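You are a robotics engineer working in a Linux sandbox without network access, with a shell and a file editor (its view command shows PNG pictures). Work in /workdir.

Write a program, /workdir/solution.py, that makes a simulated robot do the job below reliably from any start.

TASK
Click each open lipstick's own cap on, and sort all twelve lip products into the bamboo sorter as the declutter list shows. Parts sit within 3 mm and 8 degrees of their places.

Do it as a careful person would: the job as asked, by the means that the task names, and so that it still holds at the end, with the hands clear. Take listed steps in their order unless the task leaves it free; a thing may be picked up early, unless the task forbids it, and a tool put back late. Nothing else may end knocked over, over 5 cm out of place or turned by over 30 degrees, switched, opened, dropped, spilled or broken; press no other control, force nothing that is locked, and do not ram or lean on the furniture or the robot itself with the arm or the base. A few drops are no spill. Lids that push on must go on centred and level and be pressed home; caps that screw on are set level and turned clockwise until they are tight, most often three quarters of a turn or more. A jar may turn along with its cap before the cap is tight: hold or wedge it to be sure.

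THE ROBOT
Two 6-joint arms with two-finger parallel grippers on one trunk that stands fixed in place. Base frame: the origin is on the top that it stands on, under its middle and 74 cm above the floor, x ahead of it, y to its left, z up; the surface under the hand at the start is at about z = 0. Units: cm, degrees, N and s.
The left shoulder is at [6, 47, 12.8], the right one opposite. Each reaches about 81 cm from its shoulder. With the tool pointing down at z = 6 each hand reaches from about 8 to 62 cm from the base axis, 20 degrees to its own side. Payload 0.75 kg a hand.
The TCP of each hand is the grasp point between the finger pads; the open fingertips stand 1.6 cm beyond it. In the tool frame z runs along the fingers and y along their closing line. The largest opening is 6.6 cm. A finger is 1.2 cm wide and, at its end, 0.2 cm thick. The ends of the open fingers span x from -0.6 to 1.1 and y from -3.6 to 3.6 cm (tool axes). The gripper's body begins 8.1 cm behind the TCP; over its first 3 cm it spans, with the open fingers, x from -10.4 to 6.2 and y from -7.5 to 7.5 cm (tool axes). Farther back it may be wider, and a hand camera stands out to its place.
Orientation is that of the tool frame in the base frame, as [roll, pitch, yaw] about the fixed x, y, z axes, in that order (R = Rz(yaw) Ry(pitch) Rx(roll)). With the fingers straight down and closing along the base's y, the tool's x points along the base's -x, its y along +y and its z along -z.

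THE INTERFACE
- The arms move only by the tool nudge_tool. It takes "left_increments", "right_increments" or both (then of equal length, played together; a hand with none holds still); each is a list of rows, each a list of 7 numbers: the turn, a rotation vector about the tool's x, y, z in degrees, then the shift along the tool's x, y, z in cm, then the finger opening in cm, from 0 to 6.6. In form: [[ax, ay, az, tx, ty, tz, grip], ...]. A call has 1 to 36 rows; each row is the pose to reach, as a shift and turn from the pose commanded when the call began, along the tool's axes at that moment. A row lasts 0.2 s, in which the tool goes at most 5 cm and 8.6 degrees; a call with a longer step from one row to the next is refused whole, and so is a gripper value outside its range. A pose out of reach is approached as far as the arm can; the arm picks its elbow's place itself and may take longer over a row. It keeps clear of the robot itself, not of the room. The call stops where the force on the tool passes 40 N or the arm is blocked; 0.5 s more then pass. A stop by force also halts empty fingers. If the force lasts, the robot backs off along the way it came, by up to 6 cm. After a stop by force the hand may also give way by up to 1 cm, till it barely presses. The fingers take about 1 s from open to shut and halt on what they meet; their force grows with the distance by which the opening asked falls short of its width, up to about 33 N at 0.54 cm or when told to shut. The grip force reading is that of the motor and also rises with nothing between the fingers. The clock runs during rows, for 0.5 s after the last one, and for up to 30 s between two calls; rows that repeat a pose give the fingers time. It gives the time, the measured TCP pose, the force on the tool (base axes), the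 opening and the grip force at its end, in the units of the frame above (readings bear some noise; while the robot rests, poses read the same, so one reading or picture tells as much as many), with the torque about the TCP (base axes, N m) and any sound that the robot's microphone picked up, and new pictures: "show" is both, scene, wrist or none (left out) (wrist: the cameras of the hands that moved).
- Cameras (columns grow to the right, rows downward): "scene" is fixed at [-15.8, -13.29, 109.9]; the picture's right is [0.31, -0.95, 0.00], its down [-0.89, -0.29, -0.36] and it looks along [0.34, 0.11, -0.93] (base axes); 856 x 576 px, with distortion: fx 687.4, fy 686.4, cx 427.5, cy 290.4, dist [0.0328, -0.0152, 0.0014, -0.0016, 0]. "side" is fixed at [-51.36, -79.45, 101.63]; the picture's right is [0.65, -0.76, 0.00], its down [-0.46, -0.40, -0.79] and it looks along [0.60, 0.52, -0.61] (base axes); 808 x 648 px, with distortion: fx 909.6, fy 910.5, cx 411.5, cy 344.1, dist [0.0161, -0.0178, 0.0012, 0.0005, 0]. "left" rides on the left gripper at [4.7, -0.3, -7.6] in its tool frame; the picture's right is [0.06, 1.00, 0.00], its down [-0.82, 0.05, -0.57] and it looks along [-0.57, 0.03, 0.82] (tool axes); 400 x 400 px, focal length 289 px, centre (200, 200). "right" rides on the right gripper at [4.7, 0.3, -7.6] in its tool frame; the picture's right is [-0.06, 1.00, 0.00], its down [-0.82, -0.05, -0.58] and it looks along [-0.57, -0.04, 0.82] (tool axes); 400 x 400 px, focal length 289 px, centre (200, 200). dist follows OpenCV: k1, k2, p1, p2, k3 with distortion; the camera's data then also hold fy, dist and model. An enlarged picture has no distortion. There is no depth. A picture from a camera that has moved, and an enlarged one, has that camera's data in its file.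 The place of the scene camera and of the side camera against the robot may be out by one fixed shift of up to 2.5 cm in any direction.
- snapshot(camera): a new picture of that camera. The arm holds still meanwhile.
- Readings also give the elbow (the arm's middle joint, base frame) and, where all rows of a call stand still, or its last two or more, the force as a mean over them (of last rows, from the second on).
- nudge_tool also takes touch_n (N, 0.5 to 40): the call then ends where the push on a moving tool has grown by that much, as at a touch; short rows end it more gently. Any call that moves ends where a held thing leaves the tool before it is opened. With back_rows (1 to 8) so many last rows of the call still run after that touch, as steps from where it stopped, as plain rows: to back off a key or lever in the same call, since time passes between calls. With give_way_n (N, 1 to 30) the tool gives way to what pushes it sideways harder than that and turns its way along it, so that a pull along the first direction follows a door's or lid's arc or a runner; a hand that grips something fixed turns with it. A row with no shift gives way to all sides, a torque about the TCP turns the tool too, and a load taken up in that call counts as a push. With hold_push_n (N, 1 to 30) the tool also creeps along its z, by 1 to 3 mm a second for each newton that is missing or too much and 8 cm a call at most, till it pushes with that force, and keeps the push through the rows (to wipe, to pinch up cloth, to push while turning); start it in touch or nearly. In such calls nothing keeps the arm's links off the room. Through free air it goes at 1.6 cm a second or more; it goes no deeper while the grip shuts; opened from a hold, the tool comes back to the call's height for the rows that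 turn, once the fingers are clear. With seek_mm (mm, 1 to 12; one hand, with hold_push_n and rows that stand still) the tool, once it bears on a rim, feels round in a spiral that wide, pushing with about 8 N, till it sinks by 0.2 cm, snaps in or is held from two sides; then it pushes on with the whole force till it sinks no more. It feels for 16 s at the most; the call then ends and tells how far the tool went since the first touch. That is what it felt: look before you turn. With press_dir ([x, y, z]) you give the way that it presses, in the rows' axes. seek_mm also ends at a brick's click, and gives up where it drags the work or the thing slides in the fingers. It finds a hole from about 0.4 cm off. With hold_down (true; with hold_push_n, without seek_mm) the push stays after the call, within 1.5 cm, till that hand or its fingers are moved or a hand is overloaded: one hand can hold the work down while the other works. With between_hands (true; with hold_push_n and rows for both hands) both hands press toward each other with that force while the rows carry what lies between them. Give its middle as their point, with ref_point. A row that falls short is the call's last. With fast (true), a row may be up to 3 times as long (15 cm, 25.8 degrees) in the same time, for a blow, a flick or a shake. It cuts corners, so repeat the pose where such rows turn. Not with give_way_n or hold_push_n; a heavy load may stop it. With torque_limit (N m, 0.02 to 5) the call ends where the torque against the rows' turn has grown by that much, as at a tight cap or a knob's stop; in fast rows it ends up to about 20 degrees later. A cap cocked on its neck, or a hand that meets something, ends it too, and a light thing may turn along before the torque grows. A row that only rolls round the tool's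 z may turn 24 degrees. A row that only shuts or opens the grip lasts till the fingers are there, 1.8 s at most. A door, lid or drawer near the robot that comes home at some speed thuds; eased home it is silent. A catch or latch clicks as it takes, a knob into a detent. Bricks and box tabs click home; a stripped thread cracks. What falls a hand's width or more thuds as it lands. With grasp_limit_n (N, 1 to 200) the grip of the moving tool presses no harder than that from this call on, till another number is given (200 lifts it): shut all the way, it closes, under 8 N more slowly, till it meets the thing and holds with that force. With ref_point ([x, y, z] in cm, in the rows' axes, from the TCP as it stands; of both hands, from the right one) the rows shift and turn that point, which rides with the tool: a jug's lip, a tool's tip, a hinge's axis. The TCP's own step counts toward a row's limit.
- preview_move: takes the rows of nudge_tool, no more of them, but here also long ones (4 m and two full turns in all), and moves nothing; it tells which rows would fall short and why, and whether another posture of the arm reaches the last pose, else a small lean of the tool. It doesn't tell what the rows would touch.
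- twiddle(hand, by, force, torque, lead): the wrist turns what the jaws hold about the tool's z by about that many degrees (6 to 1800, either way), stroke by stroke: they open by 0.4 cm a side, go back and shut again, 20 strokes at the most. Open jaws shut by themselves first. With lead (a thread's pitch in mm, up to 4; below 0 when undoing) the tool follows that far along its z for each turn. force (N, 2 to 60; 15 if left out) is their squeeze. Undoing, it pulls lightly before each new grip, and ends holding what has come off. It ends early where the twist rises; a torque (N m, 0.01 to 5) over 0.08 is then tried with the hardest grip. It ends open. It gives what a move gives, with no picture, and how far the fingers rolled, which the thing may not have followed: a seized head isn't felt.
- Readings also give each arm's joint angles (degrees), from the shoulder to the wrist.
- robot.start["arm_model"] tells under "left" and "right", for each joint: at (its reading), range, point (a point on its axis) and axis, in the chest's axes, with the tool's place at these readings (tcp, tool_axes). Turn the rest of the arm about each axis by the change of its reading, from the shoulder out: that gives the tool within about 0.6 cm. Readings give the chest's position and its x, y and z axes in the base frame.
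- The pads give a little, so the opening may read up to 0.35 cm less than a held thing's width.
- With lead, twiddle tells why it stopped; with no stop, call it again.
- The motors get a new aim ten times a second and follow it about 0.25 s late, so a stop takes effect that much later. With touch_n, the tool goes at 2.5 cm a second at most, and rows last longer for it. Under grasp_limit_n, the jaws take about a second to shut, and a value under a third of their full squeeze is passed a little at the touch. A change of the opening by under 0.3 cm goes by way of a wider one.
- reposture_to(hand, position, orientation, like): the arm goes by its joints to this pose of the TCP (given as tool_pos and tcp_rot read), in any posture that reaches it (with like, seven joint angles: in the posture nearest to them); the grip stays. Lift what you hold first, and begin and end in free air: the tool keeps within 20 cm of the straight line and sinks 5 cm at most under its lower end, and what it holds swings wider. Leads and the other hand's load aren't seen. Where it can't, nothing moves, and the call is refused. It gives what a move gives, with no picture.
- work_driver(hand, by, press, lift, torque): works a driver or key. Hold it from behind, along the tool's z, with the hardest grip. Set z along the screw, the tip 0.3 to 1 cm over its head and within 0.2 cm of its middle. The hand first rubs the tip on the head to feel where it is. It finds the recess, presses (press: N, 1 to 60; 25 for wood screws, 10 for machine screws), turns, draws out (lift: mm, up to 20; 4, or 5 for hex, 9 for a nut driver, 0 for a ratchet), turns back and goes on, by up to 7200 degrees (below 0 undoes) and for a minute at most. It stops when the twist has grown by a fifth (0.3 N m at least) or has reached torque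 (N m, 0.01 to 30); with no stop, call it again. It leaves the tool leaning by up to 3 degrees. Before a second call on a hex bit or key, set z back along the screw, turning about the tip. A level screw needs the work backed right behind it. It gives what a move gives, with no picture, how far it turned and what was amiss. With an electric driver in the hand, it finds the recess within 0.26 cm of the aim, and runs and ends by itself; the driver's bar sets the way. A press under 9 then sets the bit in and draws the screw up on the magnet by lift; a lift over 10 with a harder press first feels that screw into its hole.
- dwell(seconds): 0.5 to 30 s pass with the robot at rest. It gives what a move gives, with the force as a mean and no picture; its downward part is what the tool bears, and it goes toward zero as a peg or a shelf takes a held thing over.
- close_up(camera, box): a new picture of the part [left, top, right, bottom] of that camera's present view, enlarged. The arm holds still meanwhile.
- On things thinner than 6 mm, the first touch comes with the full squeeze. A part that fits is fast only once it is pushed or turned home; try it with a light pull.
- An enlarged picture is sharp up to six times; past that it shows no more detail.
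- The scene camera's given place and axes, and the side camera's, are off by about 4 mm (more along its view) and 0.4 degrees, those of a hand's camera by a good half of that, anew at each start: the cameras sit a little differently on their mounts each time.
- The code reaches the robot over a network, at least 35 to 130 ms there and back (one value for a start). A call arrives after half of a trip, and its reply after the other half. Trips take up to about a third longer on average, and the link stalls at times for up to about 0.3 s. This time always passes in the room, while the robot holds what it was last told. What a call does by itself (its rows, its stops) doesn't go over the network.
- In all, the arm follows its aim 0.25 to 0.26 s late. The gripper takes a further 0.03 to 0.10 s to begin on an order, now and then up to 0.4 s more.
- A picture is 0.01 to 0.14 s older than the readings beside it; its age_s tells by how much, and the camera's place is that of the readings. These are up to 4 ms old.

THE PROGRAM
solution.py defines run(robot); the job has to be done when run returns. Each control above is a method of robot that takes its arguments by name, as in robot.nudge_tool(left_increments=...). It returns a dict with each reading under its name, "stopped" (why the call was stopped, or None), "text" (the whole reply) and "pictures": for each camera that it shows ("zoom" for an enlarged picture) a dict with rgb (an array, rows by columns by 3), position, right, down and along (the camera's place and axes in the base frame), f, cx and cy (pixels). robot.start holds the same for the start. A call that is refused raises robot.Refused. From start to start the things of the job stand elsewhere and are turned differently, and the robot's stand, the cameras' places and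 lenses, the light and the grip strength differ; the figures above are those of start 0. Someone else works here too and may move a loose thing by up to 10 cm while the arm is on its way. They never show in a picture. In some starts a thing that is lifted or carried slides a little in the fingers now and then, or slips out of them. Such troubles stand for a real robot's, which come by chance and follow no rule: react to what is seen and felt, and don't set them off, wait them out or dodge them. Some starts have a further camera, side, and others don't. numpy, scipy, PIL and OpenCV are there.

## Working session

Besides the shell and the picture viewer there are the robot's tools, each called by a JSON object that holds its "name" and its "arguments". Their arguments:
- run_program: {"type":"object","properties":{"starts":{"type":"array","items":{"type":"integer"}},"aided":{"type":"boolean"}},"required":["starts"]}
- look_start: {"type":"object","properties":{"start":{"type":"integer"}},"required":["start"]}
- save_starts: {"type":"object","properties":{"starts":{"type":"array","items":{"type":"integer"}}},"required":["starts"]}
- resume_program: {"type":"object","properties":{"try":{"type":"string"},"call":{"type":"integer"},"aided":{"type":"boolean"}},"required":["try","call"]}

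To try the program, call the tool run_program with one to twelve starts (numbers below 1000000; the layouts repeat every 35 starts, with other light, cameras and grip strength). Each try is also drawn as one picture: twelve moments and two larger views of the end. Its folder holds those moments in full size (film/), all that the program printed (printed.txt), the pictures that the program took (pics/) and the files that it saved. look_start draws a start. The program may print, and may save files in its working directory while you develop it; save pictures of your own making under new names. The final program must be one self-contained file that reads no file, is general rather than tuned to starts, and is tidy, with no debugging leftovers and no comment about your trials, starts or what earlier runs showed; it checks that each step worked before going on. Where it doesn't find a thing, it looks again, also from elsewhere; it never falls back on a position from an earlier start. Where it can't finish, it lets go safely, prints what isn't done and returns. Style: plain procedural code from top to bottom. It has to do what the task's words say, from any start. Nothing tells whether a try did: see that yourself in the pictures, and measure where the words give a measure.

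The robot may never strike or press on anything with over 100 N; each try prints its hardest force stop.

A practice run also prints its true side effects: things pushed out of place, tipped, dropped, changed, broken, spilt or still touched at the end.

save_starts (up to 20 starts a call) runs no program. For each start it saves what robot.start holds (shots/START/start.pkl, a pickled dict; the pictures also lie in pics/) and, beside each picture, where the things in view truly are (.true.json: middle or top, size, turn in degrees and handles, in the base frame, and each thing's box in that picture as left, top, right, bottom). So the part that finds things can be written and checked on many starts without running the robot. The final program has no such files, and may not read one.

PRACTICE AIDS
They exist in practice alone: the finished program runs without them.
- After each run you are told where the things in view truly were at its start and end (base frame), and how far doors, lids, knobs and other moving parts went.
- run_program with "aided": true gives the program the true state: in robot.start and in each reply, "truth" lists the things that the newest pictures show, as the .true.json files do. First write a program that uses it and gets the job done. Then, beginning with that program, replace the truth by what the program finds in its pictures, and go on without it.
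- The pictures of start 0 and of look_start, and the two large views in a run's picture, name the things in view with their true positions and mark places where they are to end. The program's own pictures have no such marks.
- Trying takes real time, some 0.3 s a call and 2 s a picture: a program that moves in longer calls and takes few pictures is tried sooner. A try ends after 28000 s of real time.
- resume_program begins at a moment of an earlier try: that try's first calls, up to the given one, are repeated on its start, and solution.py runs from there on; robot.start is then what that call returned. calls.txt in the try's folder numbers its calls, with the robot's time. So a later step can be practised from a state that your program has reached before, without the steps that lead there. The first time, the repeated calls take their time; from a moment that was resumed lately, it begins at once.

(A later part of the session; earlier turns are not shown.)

View /workdir/v/a.png

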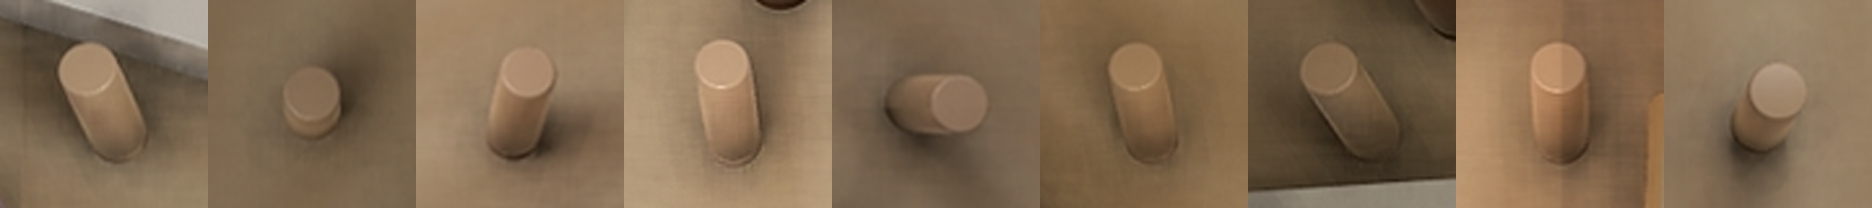

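```bash
cd /workdir; ls; wc -l src/*.py; cat build.sh; cat exp.py; cat solution.py
```

```text
__pycache__
allt.pkl
an1.py
an2.py
base.py
build.sh
dev.py
ed.py
exp.py
fit1.py
fix.pkl
lib.py
m1.py
m2.py
m3.py
m4.py
mont.py
mos.pkl
pics
plot.py
prep.py
prep2.py
runs
shots
solution.py
src
start0
t2.py
t3.py
t_find.py
t_find2.py
t_find3.py
t_fix.py
t_fix2.py
tab.py
v
v1.py
  135 src/10_geometry.py
  105 src/20_motion.py
  148 src/30_vision.py
  115 src/40_fixtures.py
  111 src/45_shapes.py
  140 src/50_calibration.py
  184 src/55_finding.py
  938 total
#!/bin/bash
cd /workdir; cat src/[0-9]*.py > lib.py
from lib import *
import pickle, time
np.set_printoptions(linewidth=200,suppress=True,precision=2)
LOG=open('log.txt','w')
def log(*a): print(*a,file=LOG,flush=True)
def begin(robot):
    W.update(robot=robot,read={},width={},opening=dict.fromkeys(SIDES,OPEN),calibration={s:np.zeros(18) for s in SIDES},sightings=[],things={},table_shift=np.zeros(3))
    remember(robot.start);P=robot.start['pictures']
    W['aim']=dict(W['read'])
    W['mount']={s:inv(W['read'][s])@given_pose(P[s]) for s in SIDES}
    W['lens']={s:{'f':P[s]['f'],'centre':np.array([P[s]['cx'],P[s]['cy']]),'size':np.array(P[s]['rgb'].shape[1::-1])} for s in P};W['lead']={s:np.zeros((2,6)) for s in SIDES}
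    W['room_pose']={c:given_pose(P[c]) for c in ('scene','side') if c in P}
def polar(side,az,r,z,head=0,tilt=0): return tool_pose(SHOULDER[side]*[1,1,0]+[r*np.cos(az*DEG),r*np.sin(az*DEG),z],az+head,tilt)
def setup(robot):
    begin(robot)
    for s in SIDES: anchor(s)
    swing('right',polar('right',-15,30,24));swing('left',polar('left',0,24,24))
    v=room_view('scene')
    W['sorter']=search_fixture(v,'sorter')[0]
    W['room_pose']['scene'],W['sorter'],W['table_spread']=place_room_camera(v,W['sorter']);v['pose']=W['room_pose']['scene']
    for n in ('rack','tray','list'): W[n]=search_fixture(v,n)[0]
    z=room_view('scene',[[x,y,h] for x in (-4,66) for y in (-60,60) for h in (0,7)],16);keep(z,'mosaic')
    log(W['sorter'][:2,3],W['table_spread'],W['rack'][:2,3],z['rgb'].shape)
    z['pose'],W['sorter'],W['table_spread']=place_room_camera(z,W['sorter']);W['room_pose']['scene']=z['pose']
    for n in ('rack','tray','list'): W[n]=fit_fixture(z,n,W[n],6)[0]
    log(W['sorter'][:2,3],W['table_spread'],W['rack'][:2,3]);keep(z,'mosaic')
    for side,sg in (('left',1),('right',-1)):
        for k,(u,vv,zz,h,t) in enumerate([(-1,14,17,-80,5),(-5,11,14,-35,0),(3,10,14,-125,-5),(-1,17,12,-85,25),(-8,13,20,-10,0),(-2,6,14,-75,15)]):
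            T=tool_pose(carry(W['sorter'],[u,sg*vv,zz]),sg*h,t)
            swing(side,T);t0=time.time();vw=hand_view(side);ok=sight_fixture(vw,'sorter',11 if k==0 else 4)
            log(side,ok,untwist(inv(T)@tool(side)),W['calibration'][side][:6],W['sorter'][:2,3],f'{time.time()-t0:.1f}')
        if side=='left':
            for h,d in ((10,(-4,0)),(-70,(-1,4))):
                swing(side,tool_pose(W['rack'][:3,3]+[*d,17],h,0));ok=sight_fixture(hand_view(side),'rack',4)
                log(side,ok,W['calibration'][side][:6],W['sorter'][:2,3],W['rack'][:2,3])
        swing(side,polar(side,0,26,22))
    log(W['calibration'])
    pickle.dump({k:v for k,v in W.items() if k!='robot'},open('W.pkl','wb'))
def keep(v,name): pickle.dump({k:x for k,x in v.items() if k not in('log','gradients')},open(name+'.pkl','wb'))

def box(c,h): return np.array([[c[0]+a*h[0],c[1]+b*h[1],c[2]+d*h[2]] for a in(-1,1) for b in(-1,1) for d in(-1,1)])
def resume(robot,path):
    W.update(pickle.load(open('/workdir/runs/'+path,'rb')));W['robot']=robot;remember(robot.start);W.setdefault('lead',{s:np.zeros((2,6)) for s in SIDES})
def truth(r,name):
    return next((t for t in r['truth'] if t['name']==name),None)
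import sys; sys.path.insert(0,'/workdir')
from exp import *
def run(robot):
    begin(robot)
    swing('right',polar('right',-15,30,24));swing('left',polar('left',0,24,24))
    z=room_view('scene',[[x,y,h] for x in (-4,66) for y in (-60,60) for h in (0,7)],16);keep(z,'mosaic')
```

```bash
cd /workdir; cat src/0*.py src/10_geometry.py src/20_motion.py src/30_vision.py
```

```text
import itertools

import cv2
import numpy as np
from scipy.optimize import least_squares
from scipy.spatial.transform import Rotation

# ---------------------------------------------------------------------------
# Geometry and kinematics
# ---------------------------------------------------------------------------

DEG = np.pi / 180
UP = np.array([0.0, 0.0, 1.0])
CORNERS = np.array(list(itertools.product((-1, 1), repeat=3)))
SIDES = ('left', 'right')
SHOULDER = {'left': np.array([6.0, 47.0, 12.8]), 'right': np.array([6.0, -47.0, 12.8])}
UPPER_ARM, UPPER_ARM_BEND, FOREARM, HAND = np.hypot(6, 30), np.arctan2(6, 30), 30.0, 20.0
FLANGE = np.array([[0, 0, 1], [0, 1, 0], [-1, 0, 0.0]])
OPEN = 6.6
inv = np.linalg.inv
norm = np.linalg.norm

W = {}  # all that is known of the robot and the table during a run


def rx(a):
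    return np.array([[1, 0, 0], [0, np.cos(a), -np.sin(a)], [0, np.sin(a), np.cos(a)]])


def ry(a):
    return np.array([[np.cos(a), 0, np.sin(a)], [0, 1, 0], [-np.sin(a), 0, np.cos(a)]])


def rz(a):
    return np.array([[np.cos(a), -np.sin(a), 0], [np.sin(a), np.cos(a), 0], [0, 0, 1]])


def unit(v):
    return v / (norm(v, axis=-1, keepdims=True) + 1e-12)


def wrap(degrees):
    return (degrees + 180) % 360 - 180


def azimuth(v):
    return np.arctan2(v[1], v[0]) / DEG


def pose(turn, place):
    T = np.eye(4)
    T[:3, :3], T[:3, 3] = turn, place
    return T


def flat(x, y, yaw, z=0.0):
    return pose(rz(yaw * DEG), [x, y, z])


def twist(x):
    """Pose from a rotation vector in degrees and a shift."""
    return pose(cv2.Rodrigues(np.asarray(x[:3], float) * DEG)[0], x[3:6])


def untwist(T):
    return np.r_[Rotation.from_matrix(T[:3, :3]).as_rotvec(degrees=True), T[:3, 3]]


def shifted(T, shift):
    return pose(T[:3, :3], T[:3, 3] + shift)


def carry(T, points):
    return np.asarray(points) @ T[:3, :3].T + T[:3, 3]


def tool_pose(place, heading, tilt):
    """Fingers down, leaning by tilt toward the heading; the hand camera looks that way too."""
    return pose(rz(heading * DEG) @ ry(-tilt * DEG) @ np.diag([-1.0, 1, -1]), place)


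def arm_points(side, q):
    """Elbow, wrist and the forearm's axes."""
    upper = rz(q[0]) @ ry(q[1])
    elbow = SHOULDER[side] + upper @ [6, 0, 30]
    fore = upper @ ry(q[2] - np.pi / 2)
    return elbow, elbow + FOREARM * fore[:, 0], fore


def forward(side, q):
    _, wrist, fore = arm_points(side, q)
    turn = fore @ rx(q[3]) @ ry(q[4]) @ rx(q[5])
    return pose(turn @ FLANGE, wrist + HAND * turn[:, 0])


def inverse(side, T):
    """Joint angles, elbow up and wrist unflipped; a stretched arm if T is too far away."""
    turn = T[:3, :3] @ FLANGE.T
    wrist = T[:3, 3] - HAND * turn[:, 0] - SHOULDER[side]
    waist, radius, span = np.arctan2(wrist[1], wrist[0]), np.hypot(*wrist[:2]), norm(wrist)
    cosine = (span ** 2 + UPPER_ARM ** 2 - FOREARM ** 2) / (2 * span * UPPER_ARM)
    upper = np.arctan2(wrist[2], radius) + np.arccos(min(cosine, 1))
    fore = np.arctan2(wrist[2] - UPPER_ARM * np.sin(upper), radius - UPPER_ARM * np.cos(upper))
    shoulder = np.pi / 2 - upper - UPPER_ARM_BEND
    M = (rz(waist) @ ry(-fore)).T @ turn
    return np.array([waist, shoulder, np.pi / 2 - shoulder - fore, np.arctan2(M[1, 0], -M[2, 0]),
                     np.arccos(np.clip(M[0, 0], -1, 1)), np.arctan2(M[0, 1], M[0, 2])])


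def gravity_load(q):
    """The weight's moment about each joint, in units of about its largest value."""
    elbow = (ry(q[1]) @ [6, 0, 30])[0]
    fore = ry(q[1] + q[2] - np.pi / 2)
    rolled = fore @ rx(q[3])
    hand = (rolled @ ry(q[4]))[:, 0]
    moment = np.cross(hand, -UP)
    outer = 1.35 * FOREARM * fore[0, 0] + 8 * hand[0]
    return np.array([0, (2.1 * elbow + outer) / 70, outer / 40, moment @ fore[:, 0], moment @ rolled[:, 1], 0])


def joint_error(q, calibration):
    """True joint angles less the ones read: zero offsets and bending under weight."""
    return (calibration[:6] + calibration[6:12] * gravity_load(q)) * DEG


def true_pose(side, read, calibration=None):
    q = inverse(side, read)
    calibration = W['calibration'][side] if calibration is None else calibration
    return forward(side, q + joint_error(q, calibration)) @ inv(forward(side, q)) @ read


def joints_for(side, T):
    """The joint readings at which the tool truly is at T."""
    q = inverse(side, T)
    return q - joint_error(q, W['calibration'][side])


# ---------------------------------------------------------------------------
# Moving
# ---------------------------------------------------------------------------

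def call(name, **arguments):
    """Calls the robot and keeps the readings of its reply."""
    return remember(getattr(W['robot'], name)(**arguments))


def remember(reply):
    for side in SIDES:
        if side + '_tool_pos' in reply:
            turn = Rotation.from_euler('xyz', reply[side + '_tcp_rot'], degrees=True).as_matrix()
            W['read'][side] = pose(turn, reply[side + '_tool_pos'])
            W['width'][side] = reply[side + '_gripper_width']
    return reply


def tool(side):
    return true_pose(side, W['read'][side])


def joints(side):
    return inverse(side, W['read'][side])


def lag(q, direction):
    """How far the joints rest from their command after moving in these directions: sag and friction."""
    load = gravity_load(q)
    sag = np.array([0, 0.72 * load[1], 0.05, 0.5 * load[3], 0.5 * load[4], 0])
    friction = np.array([0.17, 0.1 + 0.6 * abs(load[1]), 0.45, 0.2, 0.3, 0.3])
    return (sag - friction * direction) * DEG


def play(side, aims, step=3.0, hold=0, **options):
    """Commands the tool through these poses. Returns the last reply; a stop ends the path."""
    path, last = [], W['aim'][side]
    for aim in aims:
        change = untwist(inv(last) @ aim)
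        count = int(np.ceil(max(norm(change[:3]) / 7, norm(change[3:]) / step, 1e-6)))
        path += [last @ twist(change * (i + 1) / count) for i in range(count)]
        last = aim
    path += [last] * hold
    for first in range(0, len(path), 36):
        part = path[first:first + 36]
        rows = [[*untwist(inv(W['aim'][side]) @ T).tolist(), W['opening'][side]] for T in part]
        reply = call('nudge_tool', **{side + '_increments': rows}, **options)
        W['aim'][side] = part[-1]
        if reply['stopped']:
            W['aim'][side] = W['read'][side]
            break
    return reply


def joint_path(side, start, end):
    change = np.abs(end - start) / DEG
    count = int(np.ceil(max((change / [3, 3, 4, 6, 6, 6.5]).max(), 1e-6)))
    return [start + (end - start) * (i + 1) / count for i in range(count)]


def swing(side, *stations):
    """Goes by the joints through the given true tool poses."""
    path = [joints(side)]
    for T in stations:
        path += joint_path(side, path[-1], joints_for(side, T))
    path = np.array(path)
    offset = inverse(side, W['aim'][side]) - path[0]
    final = -lag(path[-1], np.tanh((path[-1] - path[-2]) / (0.1 * DEG)))
    blend = np.minimum(1, np.arange(1, len(path)) / min(4, len(path) - 1))[:, None]
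    aims = path[1:] + offset * (1 - blend) + final * blend
    return play(side, [forward(side, q) for q in aims], step=4.5, hold=1)


def glide(side, goal, step=1.5, **options):
    """Goes straight to a true tool pose. Each joint's command leads by what that joint last needed."""
    start, first, needed = tool(side), joints(side), W['lead'][side]
    change = untwist(inv(start) @ goal)
    count = int(np.ceil(max(norm(change[:3]) / 4, norm(change[3:]) / step, 1e-6)))
    path = [first] + [joints_for(side, start @ twist(change * (i + 1) / count)) for i in range(count)]
    lead, aims, each = inverse(side, W['aim'][side]) - first, [], np.arange(6)
    for last, q in zip(path, path[1:]):
        rising, moving = (q > last).astype(int), np.abs(q - last) * count > 0.025 * DEG
        lead = np.where(moving, needed[rising, each] - lag(q, 2 * rising - 1), lead)
        aims.append(forward(side, q + lead))
    reply = play(side, aims, step=4.5, hold=1, **options)
    if not reply['stopped']:
        now = joints(side)
        learnt = moving & ((now - first) * (2 * rising - 1) > 0.04 * DEG) | moving & ((q - now) * (2 * rising - 1) > 0)
        needed[rising, each] += learnt * np.clip(q - now, -0.5 * DEG, 0.5 * DEG)
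    return reply


def set_opening(side, opening, **options):
    W['opening'][side] = opening
    return play(side, [W['aim'][side]], hold=1, **options)


def anchor(side):
    """Makes the commanded pose known again, by ordering the arm to where it is."""
    read = W['read'][side]
    angles = Rotation.from_matrix(read[:3, :3]).as_euler('xyz', degrees=True)
    call('reposture_to', hand=side, position=read[:3, 3].tolist(), orientation=angles.tolist())
    W['aim'][side] = read


# ---------------------------------------------------------------------------
# Pictures and the fitting of outlines to them
# ---------------------------------------------------------------------------

def given_pose(picture):
    axes = np.c_[picture['right'], picture['down'], picture['along']]
    return pose(Rotation.from_matrix(axes).as_matrix(), picture['position'])


def make_view(rgb, camera_pose, f, cx, cy):
    """A pinhole picture. 'log' is its logarithm, in which shade is only an offset."""
    return {'rgb': rgb, 'log': np.log(rgb.astype(np.float32) + 6), 'pose': camera_pose, 'f': f,
            'centre': np.array([cx - 0.5, cy - 0.5]), 'hidden': np.zeros(rgb.shape[:2], bool),
            'scale': f * max(-camera_pose[2, 2], 0.3) / camera_pose[2, 3]}  # about so many pixels per cm on the table


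def project(view, points):
    local = (points - view['pose'][:3, 3]) @ view['pose'][:3, :3]
    return view['f'] * local[..., :2] / np.maximum(local[..., 2:], 0.1) + view['centre']


def sight_line(view, pixel):
    xy = (np.asarray(pixel) - view['centre']) / view['f']
    return np.concatenate([xy, np.ones_like(xy[..., :1])], -1) @ view['pose'][:3, :3].T


def at_height(view, pixel, z):
    line = sight_line(view, pixel)
    return view['pose'][:3, 3] + line * (z - view['pose'][2, 3]) / line[..., 2:]


def pixels_per_cm(view, point):
    return view['f'] / max((point - view['pose'][:3, 3]) @ view['pose'][:3, 2], 1.0)


def sample(image, pixels):
    """Bilinear lookup, zero outside of the image; the last axis holds the channels."""
    count = pixels.size // 2
    padded = np.zeros((count // 1024 + 1, 1024, 2), np.float32)
    padded.reshape(-1, 2)[:count] = pixels.reshape(-1, 2)
    values = cv2.remap(image, padded, None, cv2.INTER_LINEAR)
    values = values.reshape(padded.size // 2, -1)
    return values[:count].reshape(*pixels.shape[:-1], values.shape[1])


def in_sight(view, pixels):
    height, width = view['hidden'].shape
    column = np.clip(pixels[..., 0], 0, width - 1).astype(int)
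    row = np.clip(pixels[..., 1], 0, height - 1).astype(int)
    return ((pixels > 2) & (pixels < [width - 3, height - 3])).all(-1) & ~view['hidden'][row, column]


def gradients(view):
    if 'gradients' not in view:
        smooth = cv2.GaussianBlur(view['log'], (0, 0), 0.9)
        view['gradients'] = [cv2.Sobel(smooth, cv2.CV_32F, dx, 1 - dx, scale=1 / 8) for dx in (1, 0)]
    return view['gradients']


def edge_field(view, blur):
    """Edge directions as doubled angles, with a strength that saturates, spread over blur pixels."""
    gx, gy = gradients(view)
    field = np.dstack([(gx * gx - gy * gy).sum(2), (2 * gx * gy).sum(2)])
    field /= norm(field, axis=2, keepdims=True) + 0.035 ** 2
    field[view['hidden']] = 0
    return cv2.GaussianBlur(field, (0, 0), blur) * max(1.0, 0.7 * blur)


def drawn(view, outline):
    """Pixels and unit normals of an outline, given as rows of a point and its tangent."""
    pixels = project(view, outline[..., :3])
    along = unit(project(view, outline[..., :3] + 0.01 * outline[..., 3:6]) - pixels)
    return pixels, np.stack([along[..., 1], -along[..., 0]], -1)


def edge_support(field, pixels, normals):
    seen = sample(field, pixels)
    nx, ny = normals[..., 0], normals[..., 1]
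    return seen[..., 0] * (nx * nx - ny * ny) + seen[..., 1] * 2 * nx * ny


def slide_onto_edges(view, outline, span):
    """The shift across the line of sight, of up to span, that brings the outline onto the most edges."""
    scale = pixels_per_cm(view, outline[:, :3].mean(0))
    blur = max(1.5, span * scale / 16)
    steps = np.arange(-16, 17) * span / 16
    shifts = np.stack(np.meshgrid(steps, steps), -1).reshape(-1, 2)
    pixels, normals = drawn(view, outline[::1 + len(outline) // 250])
    support = edge_support(edge_field(view, blur), pixels + scale * shifts[:, None], normals).mean(1)
    return view['pose'][:3, :2] @ shifts[(support * (1 - 0.15 * (norm(shifts, axis=1) / span) ** 2)).argmax()]


def fit_edges(view, draw, spread, reaches):
    """Moves the outline draw(x) onto the nearest edges, from x = 0 with a prior of that spread.

    Returns x, the share of the visible outline that lies on an edge, the number of visible
    points and the information matrix of x.
    """
    gx, gy = gradients(view)
    x, prior = np.zeros(len(spread)), np.diag(1 / np.asarray(spread, float) ** 2)
    for reach in reaches:
        pixels, normals = draw(x)
        seen = in_sight(view, pixels)
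        if seen.sum() < 8:
            return x, 0.0, 0, prior
        pixels, normals = pixels[seen], normals[seen]
        slope = np.stack([((draw(x + 1e-3 * step)[0][seen] - pixels) * normals).sum(1) * 1e3
                          for step in np.eye(len(x))], 1)
        steps = np.linspace(-reach, reach, 33)
        probes = pixels[:, None] + steps[:, None] * normals[:, None]
        dx, dy, nx, ny = sample(gx, probes), sample(gy, probes), normals[:, None, :1], normals[:, None, 1:]
        across = norm(dx * nx + dy * ny, axis=2) - 0.7 * norm(dx * ny - dy * nx, axis=2)
        across *= in_sight(view, probes)
        peaks = np.zeros_like(across)
        peaks[:, 1:-1] = across[:, 1:-1] * (across[:, 1:-1] >= np.maximum(across[:, :-2], across[:, 2:]))
        best = (np.sqrt(np.maximum(peaks, 0)) * np.exp(-(steps / reach) ** 2)).argmax(1)
        offset, strength = steps[best], np.clip(peaks[np.arange(len(best)), best] / 0.04, 0, 1)
        change = np.zeros(len(x))
        for scale in (1.0, 0.5, 0.3, 0.25, 0.25):
            weight = strength / (1 + ((offset - slope @ change) / (scale * reach)) ** 2)
            information = slope.T @ (weight[:, None] * slope) + prior
            change = np.linalg.solve(information, slope.T @ (weight * offset) - prior @ x)
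        x = x + change
    on_edge = (np.abs(offset - slope @ change) < 0.5 * reaches[-1]) & (strength > 0.3)
    return x, on_edge.mean(), len(offset), information


def circle(centre, radius, count):
    angle = np.linspace(0, 2 * np.pi, count, endpoint=False)
    c, s, zero = np.cos(angle), np.sin(angle), np.zeros(count)
    return np.c_[centre + radius * np.c_[c, s, zero], -s, c, zero]


def segment(a, b, step):
    a, b = np.asarray(a, float), np.asarray(b, float)
    count = max(2, int(norm(b - a) / step))
    return np.c_[a + np.outer((np.arange(count) + 0.5) / count, b - a), np.tile(unit(b - a), (count, 1))]


def rectangle(centre, half_x, half_y, step):
    corners = np.asarray(centre) + np.array([[1, -1, 0], [1, 1, 0], [-1, 1, 0], [-1, -1, 0]]) * [half_x, half_y, 0]
    return np.vstack([segment(corners[i - 1], corners[i], step) for i in range(4)])


def placed(T, outline):
    return np.c_[carry(T, outline[:, :3]), outline[:, 3:6] @ T[:3, :3].T]cat: 'src/0*.py': No such file or directory
```

```bash
cd /workdir; cat src/40_fixtures.py src/45_shapes.py src/50_calibration.py
```

```text
# ---------------------------------------------------------------------------
# The sorter, the rack, the tray and the list
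# ---------------------------------------------------------------------------

SORTER_TOP, RACK_TOP, RACK_FLOOR, TRAY_RIM, TRAY_FLOOR = 3.0, 2.2, 0.7, 1.4, 0.4
FOOTPRINT = {'sorter': (8.2, 19.5), 'rack': (7.5, 9.0), 'tray': (8.9, 9.9)}  # half sizes
SECTION_NAMES = ('KEEP', 'MAYBE', 'GIVE AWAY')
PRODUCT_NAMES = {'slim': 'slim lipstick', 'wide': 'wide lipstick', 'pot': 'balm pot', 'gloss': 'gloss'}
SECTIONS = (12.8, 0.0, -12.8)  # along the sorter's y
HOLLOW_FLOOR = {'slim': 1.0, 'wide': 1.0, 'pot': 2.1, 'gloss': 2.2}
HOLLOWS = {'slim': (5.6, 3.0), 'wide': (5.6, -3.0), 'pot': (0.7, 0.0), 'gloss': (-3.8, 0.0)}
MOUTH = {'slim': 0.82, 'wide': 1.12, 'pot': 1.97}
RACK_HOLES = [((u, v), 'slim' if size == 's' else 'wide')
              for u, row in ((5.2, 'swsw'), (0, 'wssw'), (-5.2, 'swws'))
              for v, size in zip((6.9, 2.3, -2.3, -6.9), row)]
SHEET = pose(ry(-60 * DEG), [0, 0, 0])  # x up the sheet, y to its left, from the middle of its foot
COLUMNS = (13.7, 0.0, -13.7)
ICONS = {'slim': (20.8, 4.05, (0.7, 0.25)), 'wide': (15.3, 4.05, (0.6, 0.5)),  # a coloured patch: up, left, half size
         'pot': (9.45, 4.05, (0.3, 1.0)), 'gloss': (3.65, 4.9, (0.25, 0.7))}


def sorter_outline(step):
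    parts = [rectangle([0, 0, SORTER_TOP], 8.2, 19.5, 2 * step)]
    for middle in SECTIONS:
        for kind, radius in MOUTH.items():
            u, v = HOLLOWS[kind]
            parts.append(circle([u, middle + v, SORTER_TOP], radius, int(10 * radius / step)))
        parts.append(rectangle([HOLLOWS['gloss'][0], middle, SORTER_TOP], 1.0, 4.8, step))
        parts.append(rectangle([-6.68, middle, SORTER_TOP], 1.09, 5.92, step))
    for v in (6.5, 6.3, -6.3, -6.5):
        parts.append(segment([8, v, SORTER_TOP], [-8, v, SORTER_TOP], step))
    return np.vstack(parts)


def rack_outline(step):
    holes = [circle([u, v, RACK_TOP], MOUTH[kind], int(10 * MOUTH[kind] / step)) for (u, v), kind in RACK_HOLES]
    return np.vstack(holes + [rectangle([0, 0, RACK_TOP], 7.5, 9.0, step)])


def tray_outline(step):
    return rectangle([0, 0, TRAY_RIM], 8.9, 9.9, step / 2)


def list_outline(step):
    parts = [rectangle([14.85, 0, 0], 14.85, 21, step)]
    for middle in COLUMNS:
        parts += [rectangle([13.3, middle, 0], 12.6, 6.5, step),
                  segment([22.7, middle - 6.5, 0], [22.7, middle + 6.5, 0], step),
                  rectangle([19.7, middle + 4.05, 0], 2.35, 0.55, step / 2),
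                  rectangle([14.3, middle + 4.05, 0], 2.1, 0.87, step / 2),
                  rectangle([9.4, middle + 4.05, 0], 0.72, 1.55, step / 2),
                  rectangle([3.65, middle + 4.05, 0], 0.6, 2.2, step / 2)]
    return placed(SHEET, np.vstack(parts))


def base_plate_outline(eye):
    """The outer edges of the arms' octagonal base plates, as seen from the eye."""
    parts = []
    for side, angle in itertools.product(SIDES, range(-135, 136, 45)):
        out, along = rz(angle * DEG)[:, 0], rz(angle * DEG)[:, 1]
        middle = SHOULDER[side] * [1, 1, 0] + 10.2 * out
        middle[2] = 0 if (eye - middle) @ out > 0 else 0.85
        parts.append(segment(middle - 3.8 * along, middle + 3.8 * along, 0.4))
    return np.vstack(parts)


FIXTURES = {  # outline, and the stretch of x, y and yaw in which to search
    'sorter': (sorter_outline, (18, 48), (-14, 18), (-30, 30)),
    'rack': (rack_outline, (20, 50), (20, 52), (-180, 180)),
    'tray': (tray_outline, (18, 52), (-46, -14), (-90, 90)),
    'list': (list_outline, (34, 62), (-18, 16), (-24, 24)),
}


def search_fixture(view, name):
    """The fixture's pose on the table, and the share of its outline that the picture bears out."""
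    outline, xs, ys, yaws = FIXTURES[name]
    grid = np.stack(np.meshgrid(np.arange(*xs, 0.5), np.arange(*ys, 0.5), 0), -1).reshape(-1, 1, 3)
    middle = grid.mean((0, 1))
    scale = pixels_per_cm(view, middle)
    field, coarse, found = edge_field(view, 0.25 * scale), outline(2.0), []
    camera = view['pose'][:3, :3]
    local_grid = (grid @ camera).astype(np.float32)
    for yaw in np.arange(*yaws, 3.0 if name == 'rack' else 2.0):
        turned = placed(flat(0, 0, yaw), coarse)
        normals = drawn(view, placed(pose(np.eye(3), middle), turned))[1].astype(np.float32)
        local = local_grid + ((turned[:, :3] - view['pose'][:3, 3]) @ camera).astype(np.float32)
        pixels = np.stack([local[..., i] / local[..., 2] * float(view['f']) + float(view['centre'][i])
                           for i in (0, 1)], -1)
        scores = edge_support(field, pixels, normals).mean(1)
        found.append((scores.max(), *grid[scores.argmax(), 0, :2], yaw))
    fits = [fit_fixture(view, name, flat(*start[1:]), 0.6 * scale) for start in sorted(found)[-4:]]
    return max(fits, key=lambda fit: fit[1])


def fit_fixture(view, name, start, reach):
    outline = FIXTURES[name][0](0.5)

    def moved(x):
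        return start @ flat(*x)

    x, share, count, _ = fit_edges(view, lambda x: drawn(view, placed(moved(x), outline)), [2, 2, 5],
                                   np.geomspace(max(reach, 2.5), 2.5, 5))
    return moved(x), share * min(1, count / (0.5 * len(outline)))


def fit_camera(view, outline, spread, reach):
    """The camera's pose from a known outline, with the share on edges, count and information."""
    def draw(x):
        return drawn(dict(view, pose=view['pose'] @ twist(x)), outline)

    x, share, count, information = fit_edges(view, draw, spread, np.geomspace(reach, 2, 6))
    return view['pose'] @ twist(x), share, count, information


# ---------------------------------------------------------------------------
# The shapes of the things
# ---------------------------------------------------------------------------

# Round things from the foot up: height, radius, and whether the stretch above has the thing's colour.
PROFILES = {
    'open slim': [(0, 0.695, 1), (4.22, 0.695, 0), (4.4, 0.695, 0), (4.4, 0.52, 0),
                  (7.38, 0.52, 0), (7.38, 0.47, 1), (8.03, 0.27, 1)],
    'open wide': [(0, 0.985, 1), (3.17, 0.985, 0), (3.35, 0.985, 0), (3.35, 0.765, 0),
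                  (6.0, 0.765, 0), (6.0, 0.72, 1), (6.55, 0.45, 1)],
    'slim cap': [(0, 0.695, 1), (4.1, 0.695, 1)],
    'wide cap': [(0, 0.99, 1), (3.72, 0.99, 1)],
    'slim': [(0, 0.695, 1), (4.22, 0.695, 0), (4.4, 0.695, 1), (8.5, 0.695, 1)],
    'wide': [(0, 0.985, 1), (3.17, 0.985, 0), (3.35, 0.99, 1), (7.07, 0.99, 1)],
    'pot': [(0, 1.785, 0), (1.15, 1.785, 1), (2.15, 1.785, 1)],
}
GLOSS = np.array([4.6, 0.85, 0.85])  # half of its size; it lies along x
HEIGHT = {'open slim': 8.3, 'open wide': 6.8, 'slim cap': 4.2, 'wide cap': 3.8,
          'slim': 8.6, 'wide': 7.15, 'pot': 2.4, 'gloss': 1.7}


def radius(shape):
    return GLOSS[1] if shape == 'gloss' else PROFILES[shape][0][1]


def middle(shape, T):
    return carry(T, UP * HEIGHT[shape] / 2)


def bounds(shape, T, margin=0.0):
    """The corners of a box round the thing."""
    half = np.array([GLOSS[0] if shape == 'gloss' else radius(shape), radius(shape), HEIGHT[shape] / 2])
    return carry(T, CORNERS * (half + margin) + UP * half[2])


def overshoot(excess):
    """The signed distance from a box or cylinder, given how far a point exceeds each of its limits."""
    return norm(np.maximum(excess, 0), axis=-1) + np.minimum(excess.max(-1), 0)


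def distance(shape, points):
    """From points in the thing's frame to its surface; below zero inside."""
    if shape == 'gloss':
        return overshoot(np.abs(points - UP * GLOSS[2]) - GLOSS)
    heights, radii, _ = zip(*PROFILES[shape])
    z, half = points[..., 2], heights[-1] / 2
    return overshoot(np.stack([norm(points[..., :2], axis=-1) - np.interp(z, heights, radii), abs(z - half) - half], -1))


def round_edges(profile, eye, step):
    parts = [circle([0, 0, z], r, int(6.3 * r / step) + 4) for z, r, _ in profile]
    for (z0, r0, _), (z1, r1, _) in zip(profile, profile[1:]):
        cosine = (r0 + (r1 - r0) / max(z1 - z0, 1e-6) * (eye[2] - z0)) / norm(eye[:2])
        if z1 - z0 > 0.3 and abs(cosine) < 0.98:
            for sign in (1, -1):
                out = rz(azimuth(eye) * DEG + sign * np.arccos(cosine))[:, 0]
                parts.append(segment(r0 * out + z0 * UP, r1 * out + z1 * UP, step))
    return np.vstack(parts)


def box_edges(half, step):
    corners = CORNERS * half + UP * half[2]
    return np.vstack([segment(a, b, step) for a, b in itertools.combinations(corners, 2) if (a != b).sum() == 1])


def outline_of(shape, T, eye, step):
    """The edges of a thing at T that the eye sees, less those that are sunk in a hollow."""
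    local_eye = carry(inv(T), eye)
    edges = box_edges(GLOSS, 2 * step) if shape == 'gloss' else round_edges(PROFILES[shape], local_eye, step)
    rays = edges[:, None, :3] + unit(local_eye - edges[:, None, :3]) * np.geomspace(0.08, 10, 24)[:, None]
    edges = placed(T, edges[distance(shape, rays).min(1) > -0.012])
    return edges[edges[:, 2] > ground(T[:3, 3]) - 0.3] if sunk(T) else edges


def patches_of(shape, T, eye):
    """Points that the eye should see in the thing's colour, and points on or round it that it should not."""
    centre, local_eye = UP * HEIGHT[shape] / 2, carry(inv(T), eye)
    size = norm(bounds(shape, np.eye(4))[0] - centre) + 0.6
    across = np.linalg.svd((centre - local_eye)[None])[2][1:]
    steps = np.arange(-size, size, 0.33)
    plane = centre + np.stack(np.meshgrid(steps, steps), -1).reshape(-1, 2) @ across
    rays = plane[:, None] + unit(plane - local_eye)[:, None] * np.arange(-size, size, 0.2)[:, None]
    gaps = distance(shape, rays)
    least, each = gaps.min(1), np.arange(len(rays))
    points = rays[each, np.where(least < 0, (gaps < 0).argmax(1), gaps.argmin(1))]
    profile = PROFILES.get(shape, [(0, 0, 1)])
    stretch = np.maximum(np.searchsorted([ring[0] for ring in profile], points[:, 2]) - 1, 0)
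    coloured = np.array([ring[2] for ring in profile], bool)[stretch]
    points = carry(T, points)
    shown = points[:, 2] > (ground(T[:3, 3]) if sunk(T) else -9)
    inside = shown & (least < -0.1)
    return points[inside & coloured], points[inside & ~coloured | shown & (least > 0.15) & (least < 0.5)]


def ground(points):
    """The height of the table, or of the fixture that stands there."""
    height = np.zeros(np.shape(points)[:-1])
    for name, top in (('tray', TRAY_FLOOR), ('rack', RACK_TOP), ('sorter', SORTER_TOP)):
        over = (np.abs(carry(inv(W[name]), points)[..., :2]) < FOOTPRINT[name]).all(-1)
        height = np.where(over, top, height)
    return height


def sunk(T):
    return upright(T) and T[2, 3] < ground(T[:3, 3]) - 0.45


def upright(T):
    return T[2, 2] > 0.8


# ---------------------------------------------------------------------------
# Cameras and their calibration
# ---------------------------------------------------------------------------

CALIBRATION_SPREAD = np.array([1.5, 1.5, 1.5, 2.5, 2.5, 1.5,  # joint offsets
                               0.01, 0.7, 0.7, 0.5, 0.7, 0.01,  # bending
                               0.25, 0.25, 0.25, 0.17, 0.17, 0.17])  # the camera on its mount


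def camera_on_tool(side, calibration=None):
    return W['mount'][side] @ twist((W['calibration'][side] if calibration is None else calibration)[12:])


def hand_view(side, around=None, least=67):
    """A picture from the hand's camera, enlarged to the given points if there are any."""
    if around is None:
        picture = call('snapshot', camera=side)['pictures'][side]
    else:
        pixels = project({'pose': tool(side) @ camera_on_tool(side), **W['lens'][side]}, np.asarray(around))
        size = np.clip(np.ptp(pixels, axis=0).max(), least, 400)
        corner = np.clip((pixels.min(0) + pixels.max(0) - size) / 2, 0, 400 - size)
        picture = call('close_up', camera=side, box=[int(v) for v in (*corner, *(corner + size))])['pictures']['zoom']
    W['read'][side] = given_pose(picture) @ inv(W['mount'][side])
    view = make_view(picture['rgb'], tool(side) @ camera_on_tool(side), picture['f'], picture['cx'], picture['cy'])
    view.update(side=side, read=W['read'][side], tool=tool(side), hidden=finger_mask(view['rgb']))
    return view


def finger_mask(rgb):
    dark = (cv2.GaussianBlur(rgb, (0, 0), 1).max(2) < 50).astype(np.uint8)
    count, labels, stats, _ = cv2.connectedComponentsWithStats(cv2.morphologyEx(dark, cv2.MORPH_OPEN, np.ones((5, 5))))
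    large = np.isin(labels, [i for i in range(1, count) if stats[i, cv2.CC_STAT_AREA] > 5000])
    return cv2.dilate(large.astype(np.uint8), np.ones((9, 9))) > 0


def room_view(camera, around=None, detail=18):
    """A picture from a fixed camera. Round given points it is pieced together at detail pixels per cm."""
    camera_pose = W['room_pose'][camera]
    lens = {'pose': camera_pose, **W['lens'][camera]}
    size = lens['size']
    if around is None:
        picture = call('close_up', camera=camera, box=[0, 0, *size.tolist()])['pictures']['zoom']
        return make_view(picture['rgb'], camera_pose, picture['f'], picture['cx'], picture['cy'])
    pixels = np.clip(project(lens, np.asarray(around, float)), 0, size)
    low, high = pixels.min(0), pixels.max(0)
    zoom = np.clip(detail / pixels_per_cm(lens, np.mean(around, 0)), 1, 6)
    counts = np.maximum(1, np.ceil((high - low) * zoom / size - 0.15)).astype(int)
    cell = (high - low) / counts
    f, centre = lens['f'] * zoom, (lens['centre'] - low) * zoom
    rgb = np.zeros((*np.ceil((high - low) * zoom).astype(int)[::-1], 3), np.uint8)
    covered = np.zeros(rgb.shape[:2], bool)
    for index in itertools.product(*map(range, counts)):
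        box = np.clip([low + cell * index - 5, low + cell * (np.array(index) + 1) + 5], 0, size)
        picture = call('close_up', camera=camera, box=box.round().astype(int).ravel().tolist())['pictures']['zoom']
        k = f / picture['f']
        affine = np.c_[k * np.eye(2), centre - 0.5 - k * (np.array([picture['cx'], picture['cy']]) - 0.5)]
        inside = cv2.warpAffine(np.full(picture['rgb'].shape[:2], 255, np.uint8), affine, rgb.shape[1::-1]) == 255
        rgb[inside] = cv2.warpAffine(picture['rgb'], affine, rgb.shape[1::-1], flags=cv2.INTER_CUBIC,
                                     borderMode=cv2.BORDER_REPLICATE)[inside]
        covered |= inside
    view = make_view(rgb, camera_pose, f, *centre)
    view['hidden'] = ~covered
    return view


def place_room_camera(view, sorter):
    """Fits a fixed camera to the base plates and the sorter together.

    Returns the camera's pose, the sorter's pose and how well the latter is known.
    """
    plates, outline = base_plate_outline(view['pose'][:3, 3]), sorter_outline(0.5)
    scale = pixels_per_cm(view, sorter[:3, 3])
    steps = np.arange(-3.5, 3.6, 0.25)
    shifts = np.stack(np.meshgrid(steps, steps, 0), -1).reshape(-1, 1, 3)
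    support = edge_support(edge_field(view, 0.2 * scale), project(view, plates[:, :3] - shifts), drawn(view, plates)[1])
    shift = shifts[support.mean(1).argmax(), 0]
    camera, sorter = shifted(view['pose'], shift), shifted(sorter, shift)

    def draw(x):
        return drawn(dict(view, pose=camera @ twist(x[:6])), np.vstack([plates, placed(sorter @ flat(*x[6:]), outline)]))

    x, _, _, information = fit_edges(view, draw, [0.4] * 3 + [2] * 6, np.geomspace(max(0.9 * scale, 3), 2, 8))
    return camera @ twist(x[:6]), sorter @ flat(*x[6:]), np.sqrt(np.diag(inv(information))[6:]) + 0.04


def find_hand_camera(view, outline, span):
    """Searches turns of the camera of up to span degrees for the outline, then fits its pose."""
    field, sparse = edge_field(view, 2.5), outline[::3]
    angles = np.arange(-span, span + 0.1, 0.7)
    turns = Rotation.from_rotvec([[a, b, 0] for a in angles for b in angles], degrees=True).as_matrix()
    found = []
    for roll, nearer in itertools.product(np.linspace(-span, span, 7) * 0.6, np.linspace(-span, span, 3) / 8):
        camera = view['pose'] @ twist([0, 0, roll, 0, 0, nearer])
        pixels, normals = drawn(dict(view, pose=camera), sparse)
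        near = (np.abs(pixels - 200) < 260).all(1)
        local = carry(inv(camera), sparse[near, :3]) @ turns
        pixels = view['f'] * local[..., :2] / local[..., 2:] + view['centre']
        scores = edge_support(field, pixels, normals[near]).sum(1)
        found.append((scores.max(), camera @ pose(turns[scores.argmax()], 0)))
    starts = sorted(found, key=lambda item: item[0])[-2:]
    gradients(view)
    fits = [fit_camera(dict(view, pose=start), outline, [5, 5, 5, 3, 3, 3], 7) for _, start in starts]
    return max(fits, key=lambda fit: fit[1] * fit[2])


def sight_fixture(view, name, span):
    """Adds what a hand's picture shows of a fixture to the calibration. Tells whether it was found."""
    camera, share, count, information = find_hand_camera(view, placed(W[name], FIXTURES[name][0](0.4)), span)
    if share < 0.55 or count < 120:
        return False
    noise = inv(information) + np.diag([0.15, 0.15, 0.1, 0.04, 0.04, 0.04]) ** 2
    W['sightings'].append((view['side'], view['read'], name, inv(W[name]) @ camera, np.linalg.cholesky(inv(noise)).T))
    calibrate()
    return True


def calibrate():
    """Fits both arms' errors, and the shift of the table as the fixed cameras saw it, to all sightings."""
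    def residuals(x):
        arms, shift, out = dict(zip(SIDES, x[:36].reshape(2, 18))), flat(*x[36:]), []
        for side, read, name, relative, weight in W['sightings']:
            camera = true_pose(side, read, arms[side]) @ camera_on_tool(side, arms[side])
            out.append(weight @ untwist(inv(shift @ W[name] @ relative) @ camera))
        total = W['table_shift'] + x[36:]
        return np.concatenate(out + [arms[side] / CALIBRATION_SPREAD for side in SIDES] + [total / W['table_spread']])

    start = np.r_[W['calibration']['left'], W['calibration']['right'], 0, 0, 0]
    x = least_squares(residuals, start, loss='soft_l1', f_scale=2.5, max_nfev=6).x
    W['calibration'] = dict(zip(SIDES, x[:36].reshape(2, 18)))
    W['table_shift'] = W['table_shift'] + x[36:]
    shift = flat(*x[36:])
    for name in FIXTURES:
        W[name] = shift @ W[name]
    for camera in W['room_pose']:
        W['room_pose'][camera] = shift @ W['room_pose'][camera]
    for thing in W['things'].values():
        if thing['pose'] is not None:
            thing['pose'] = shift @ thing['pose']
```

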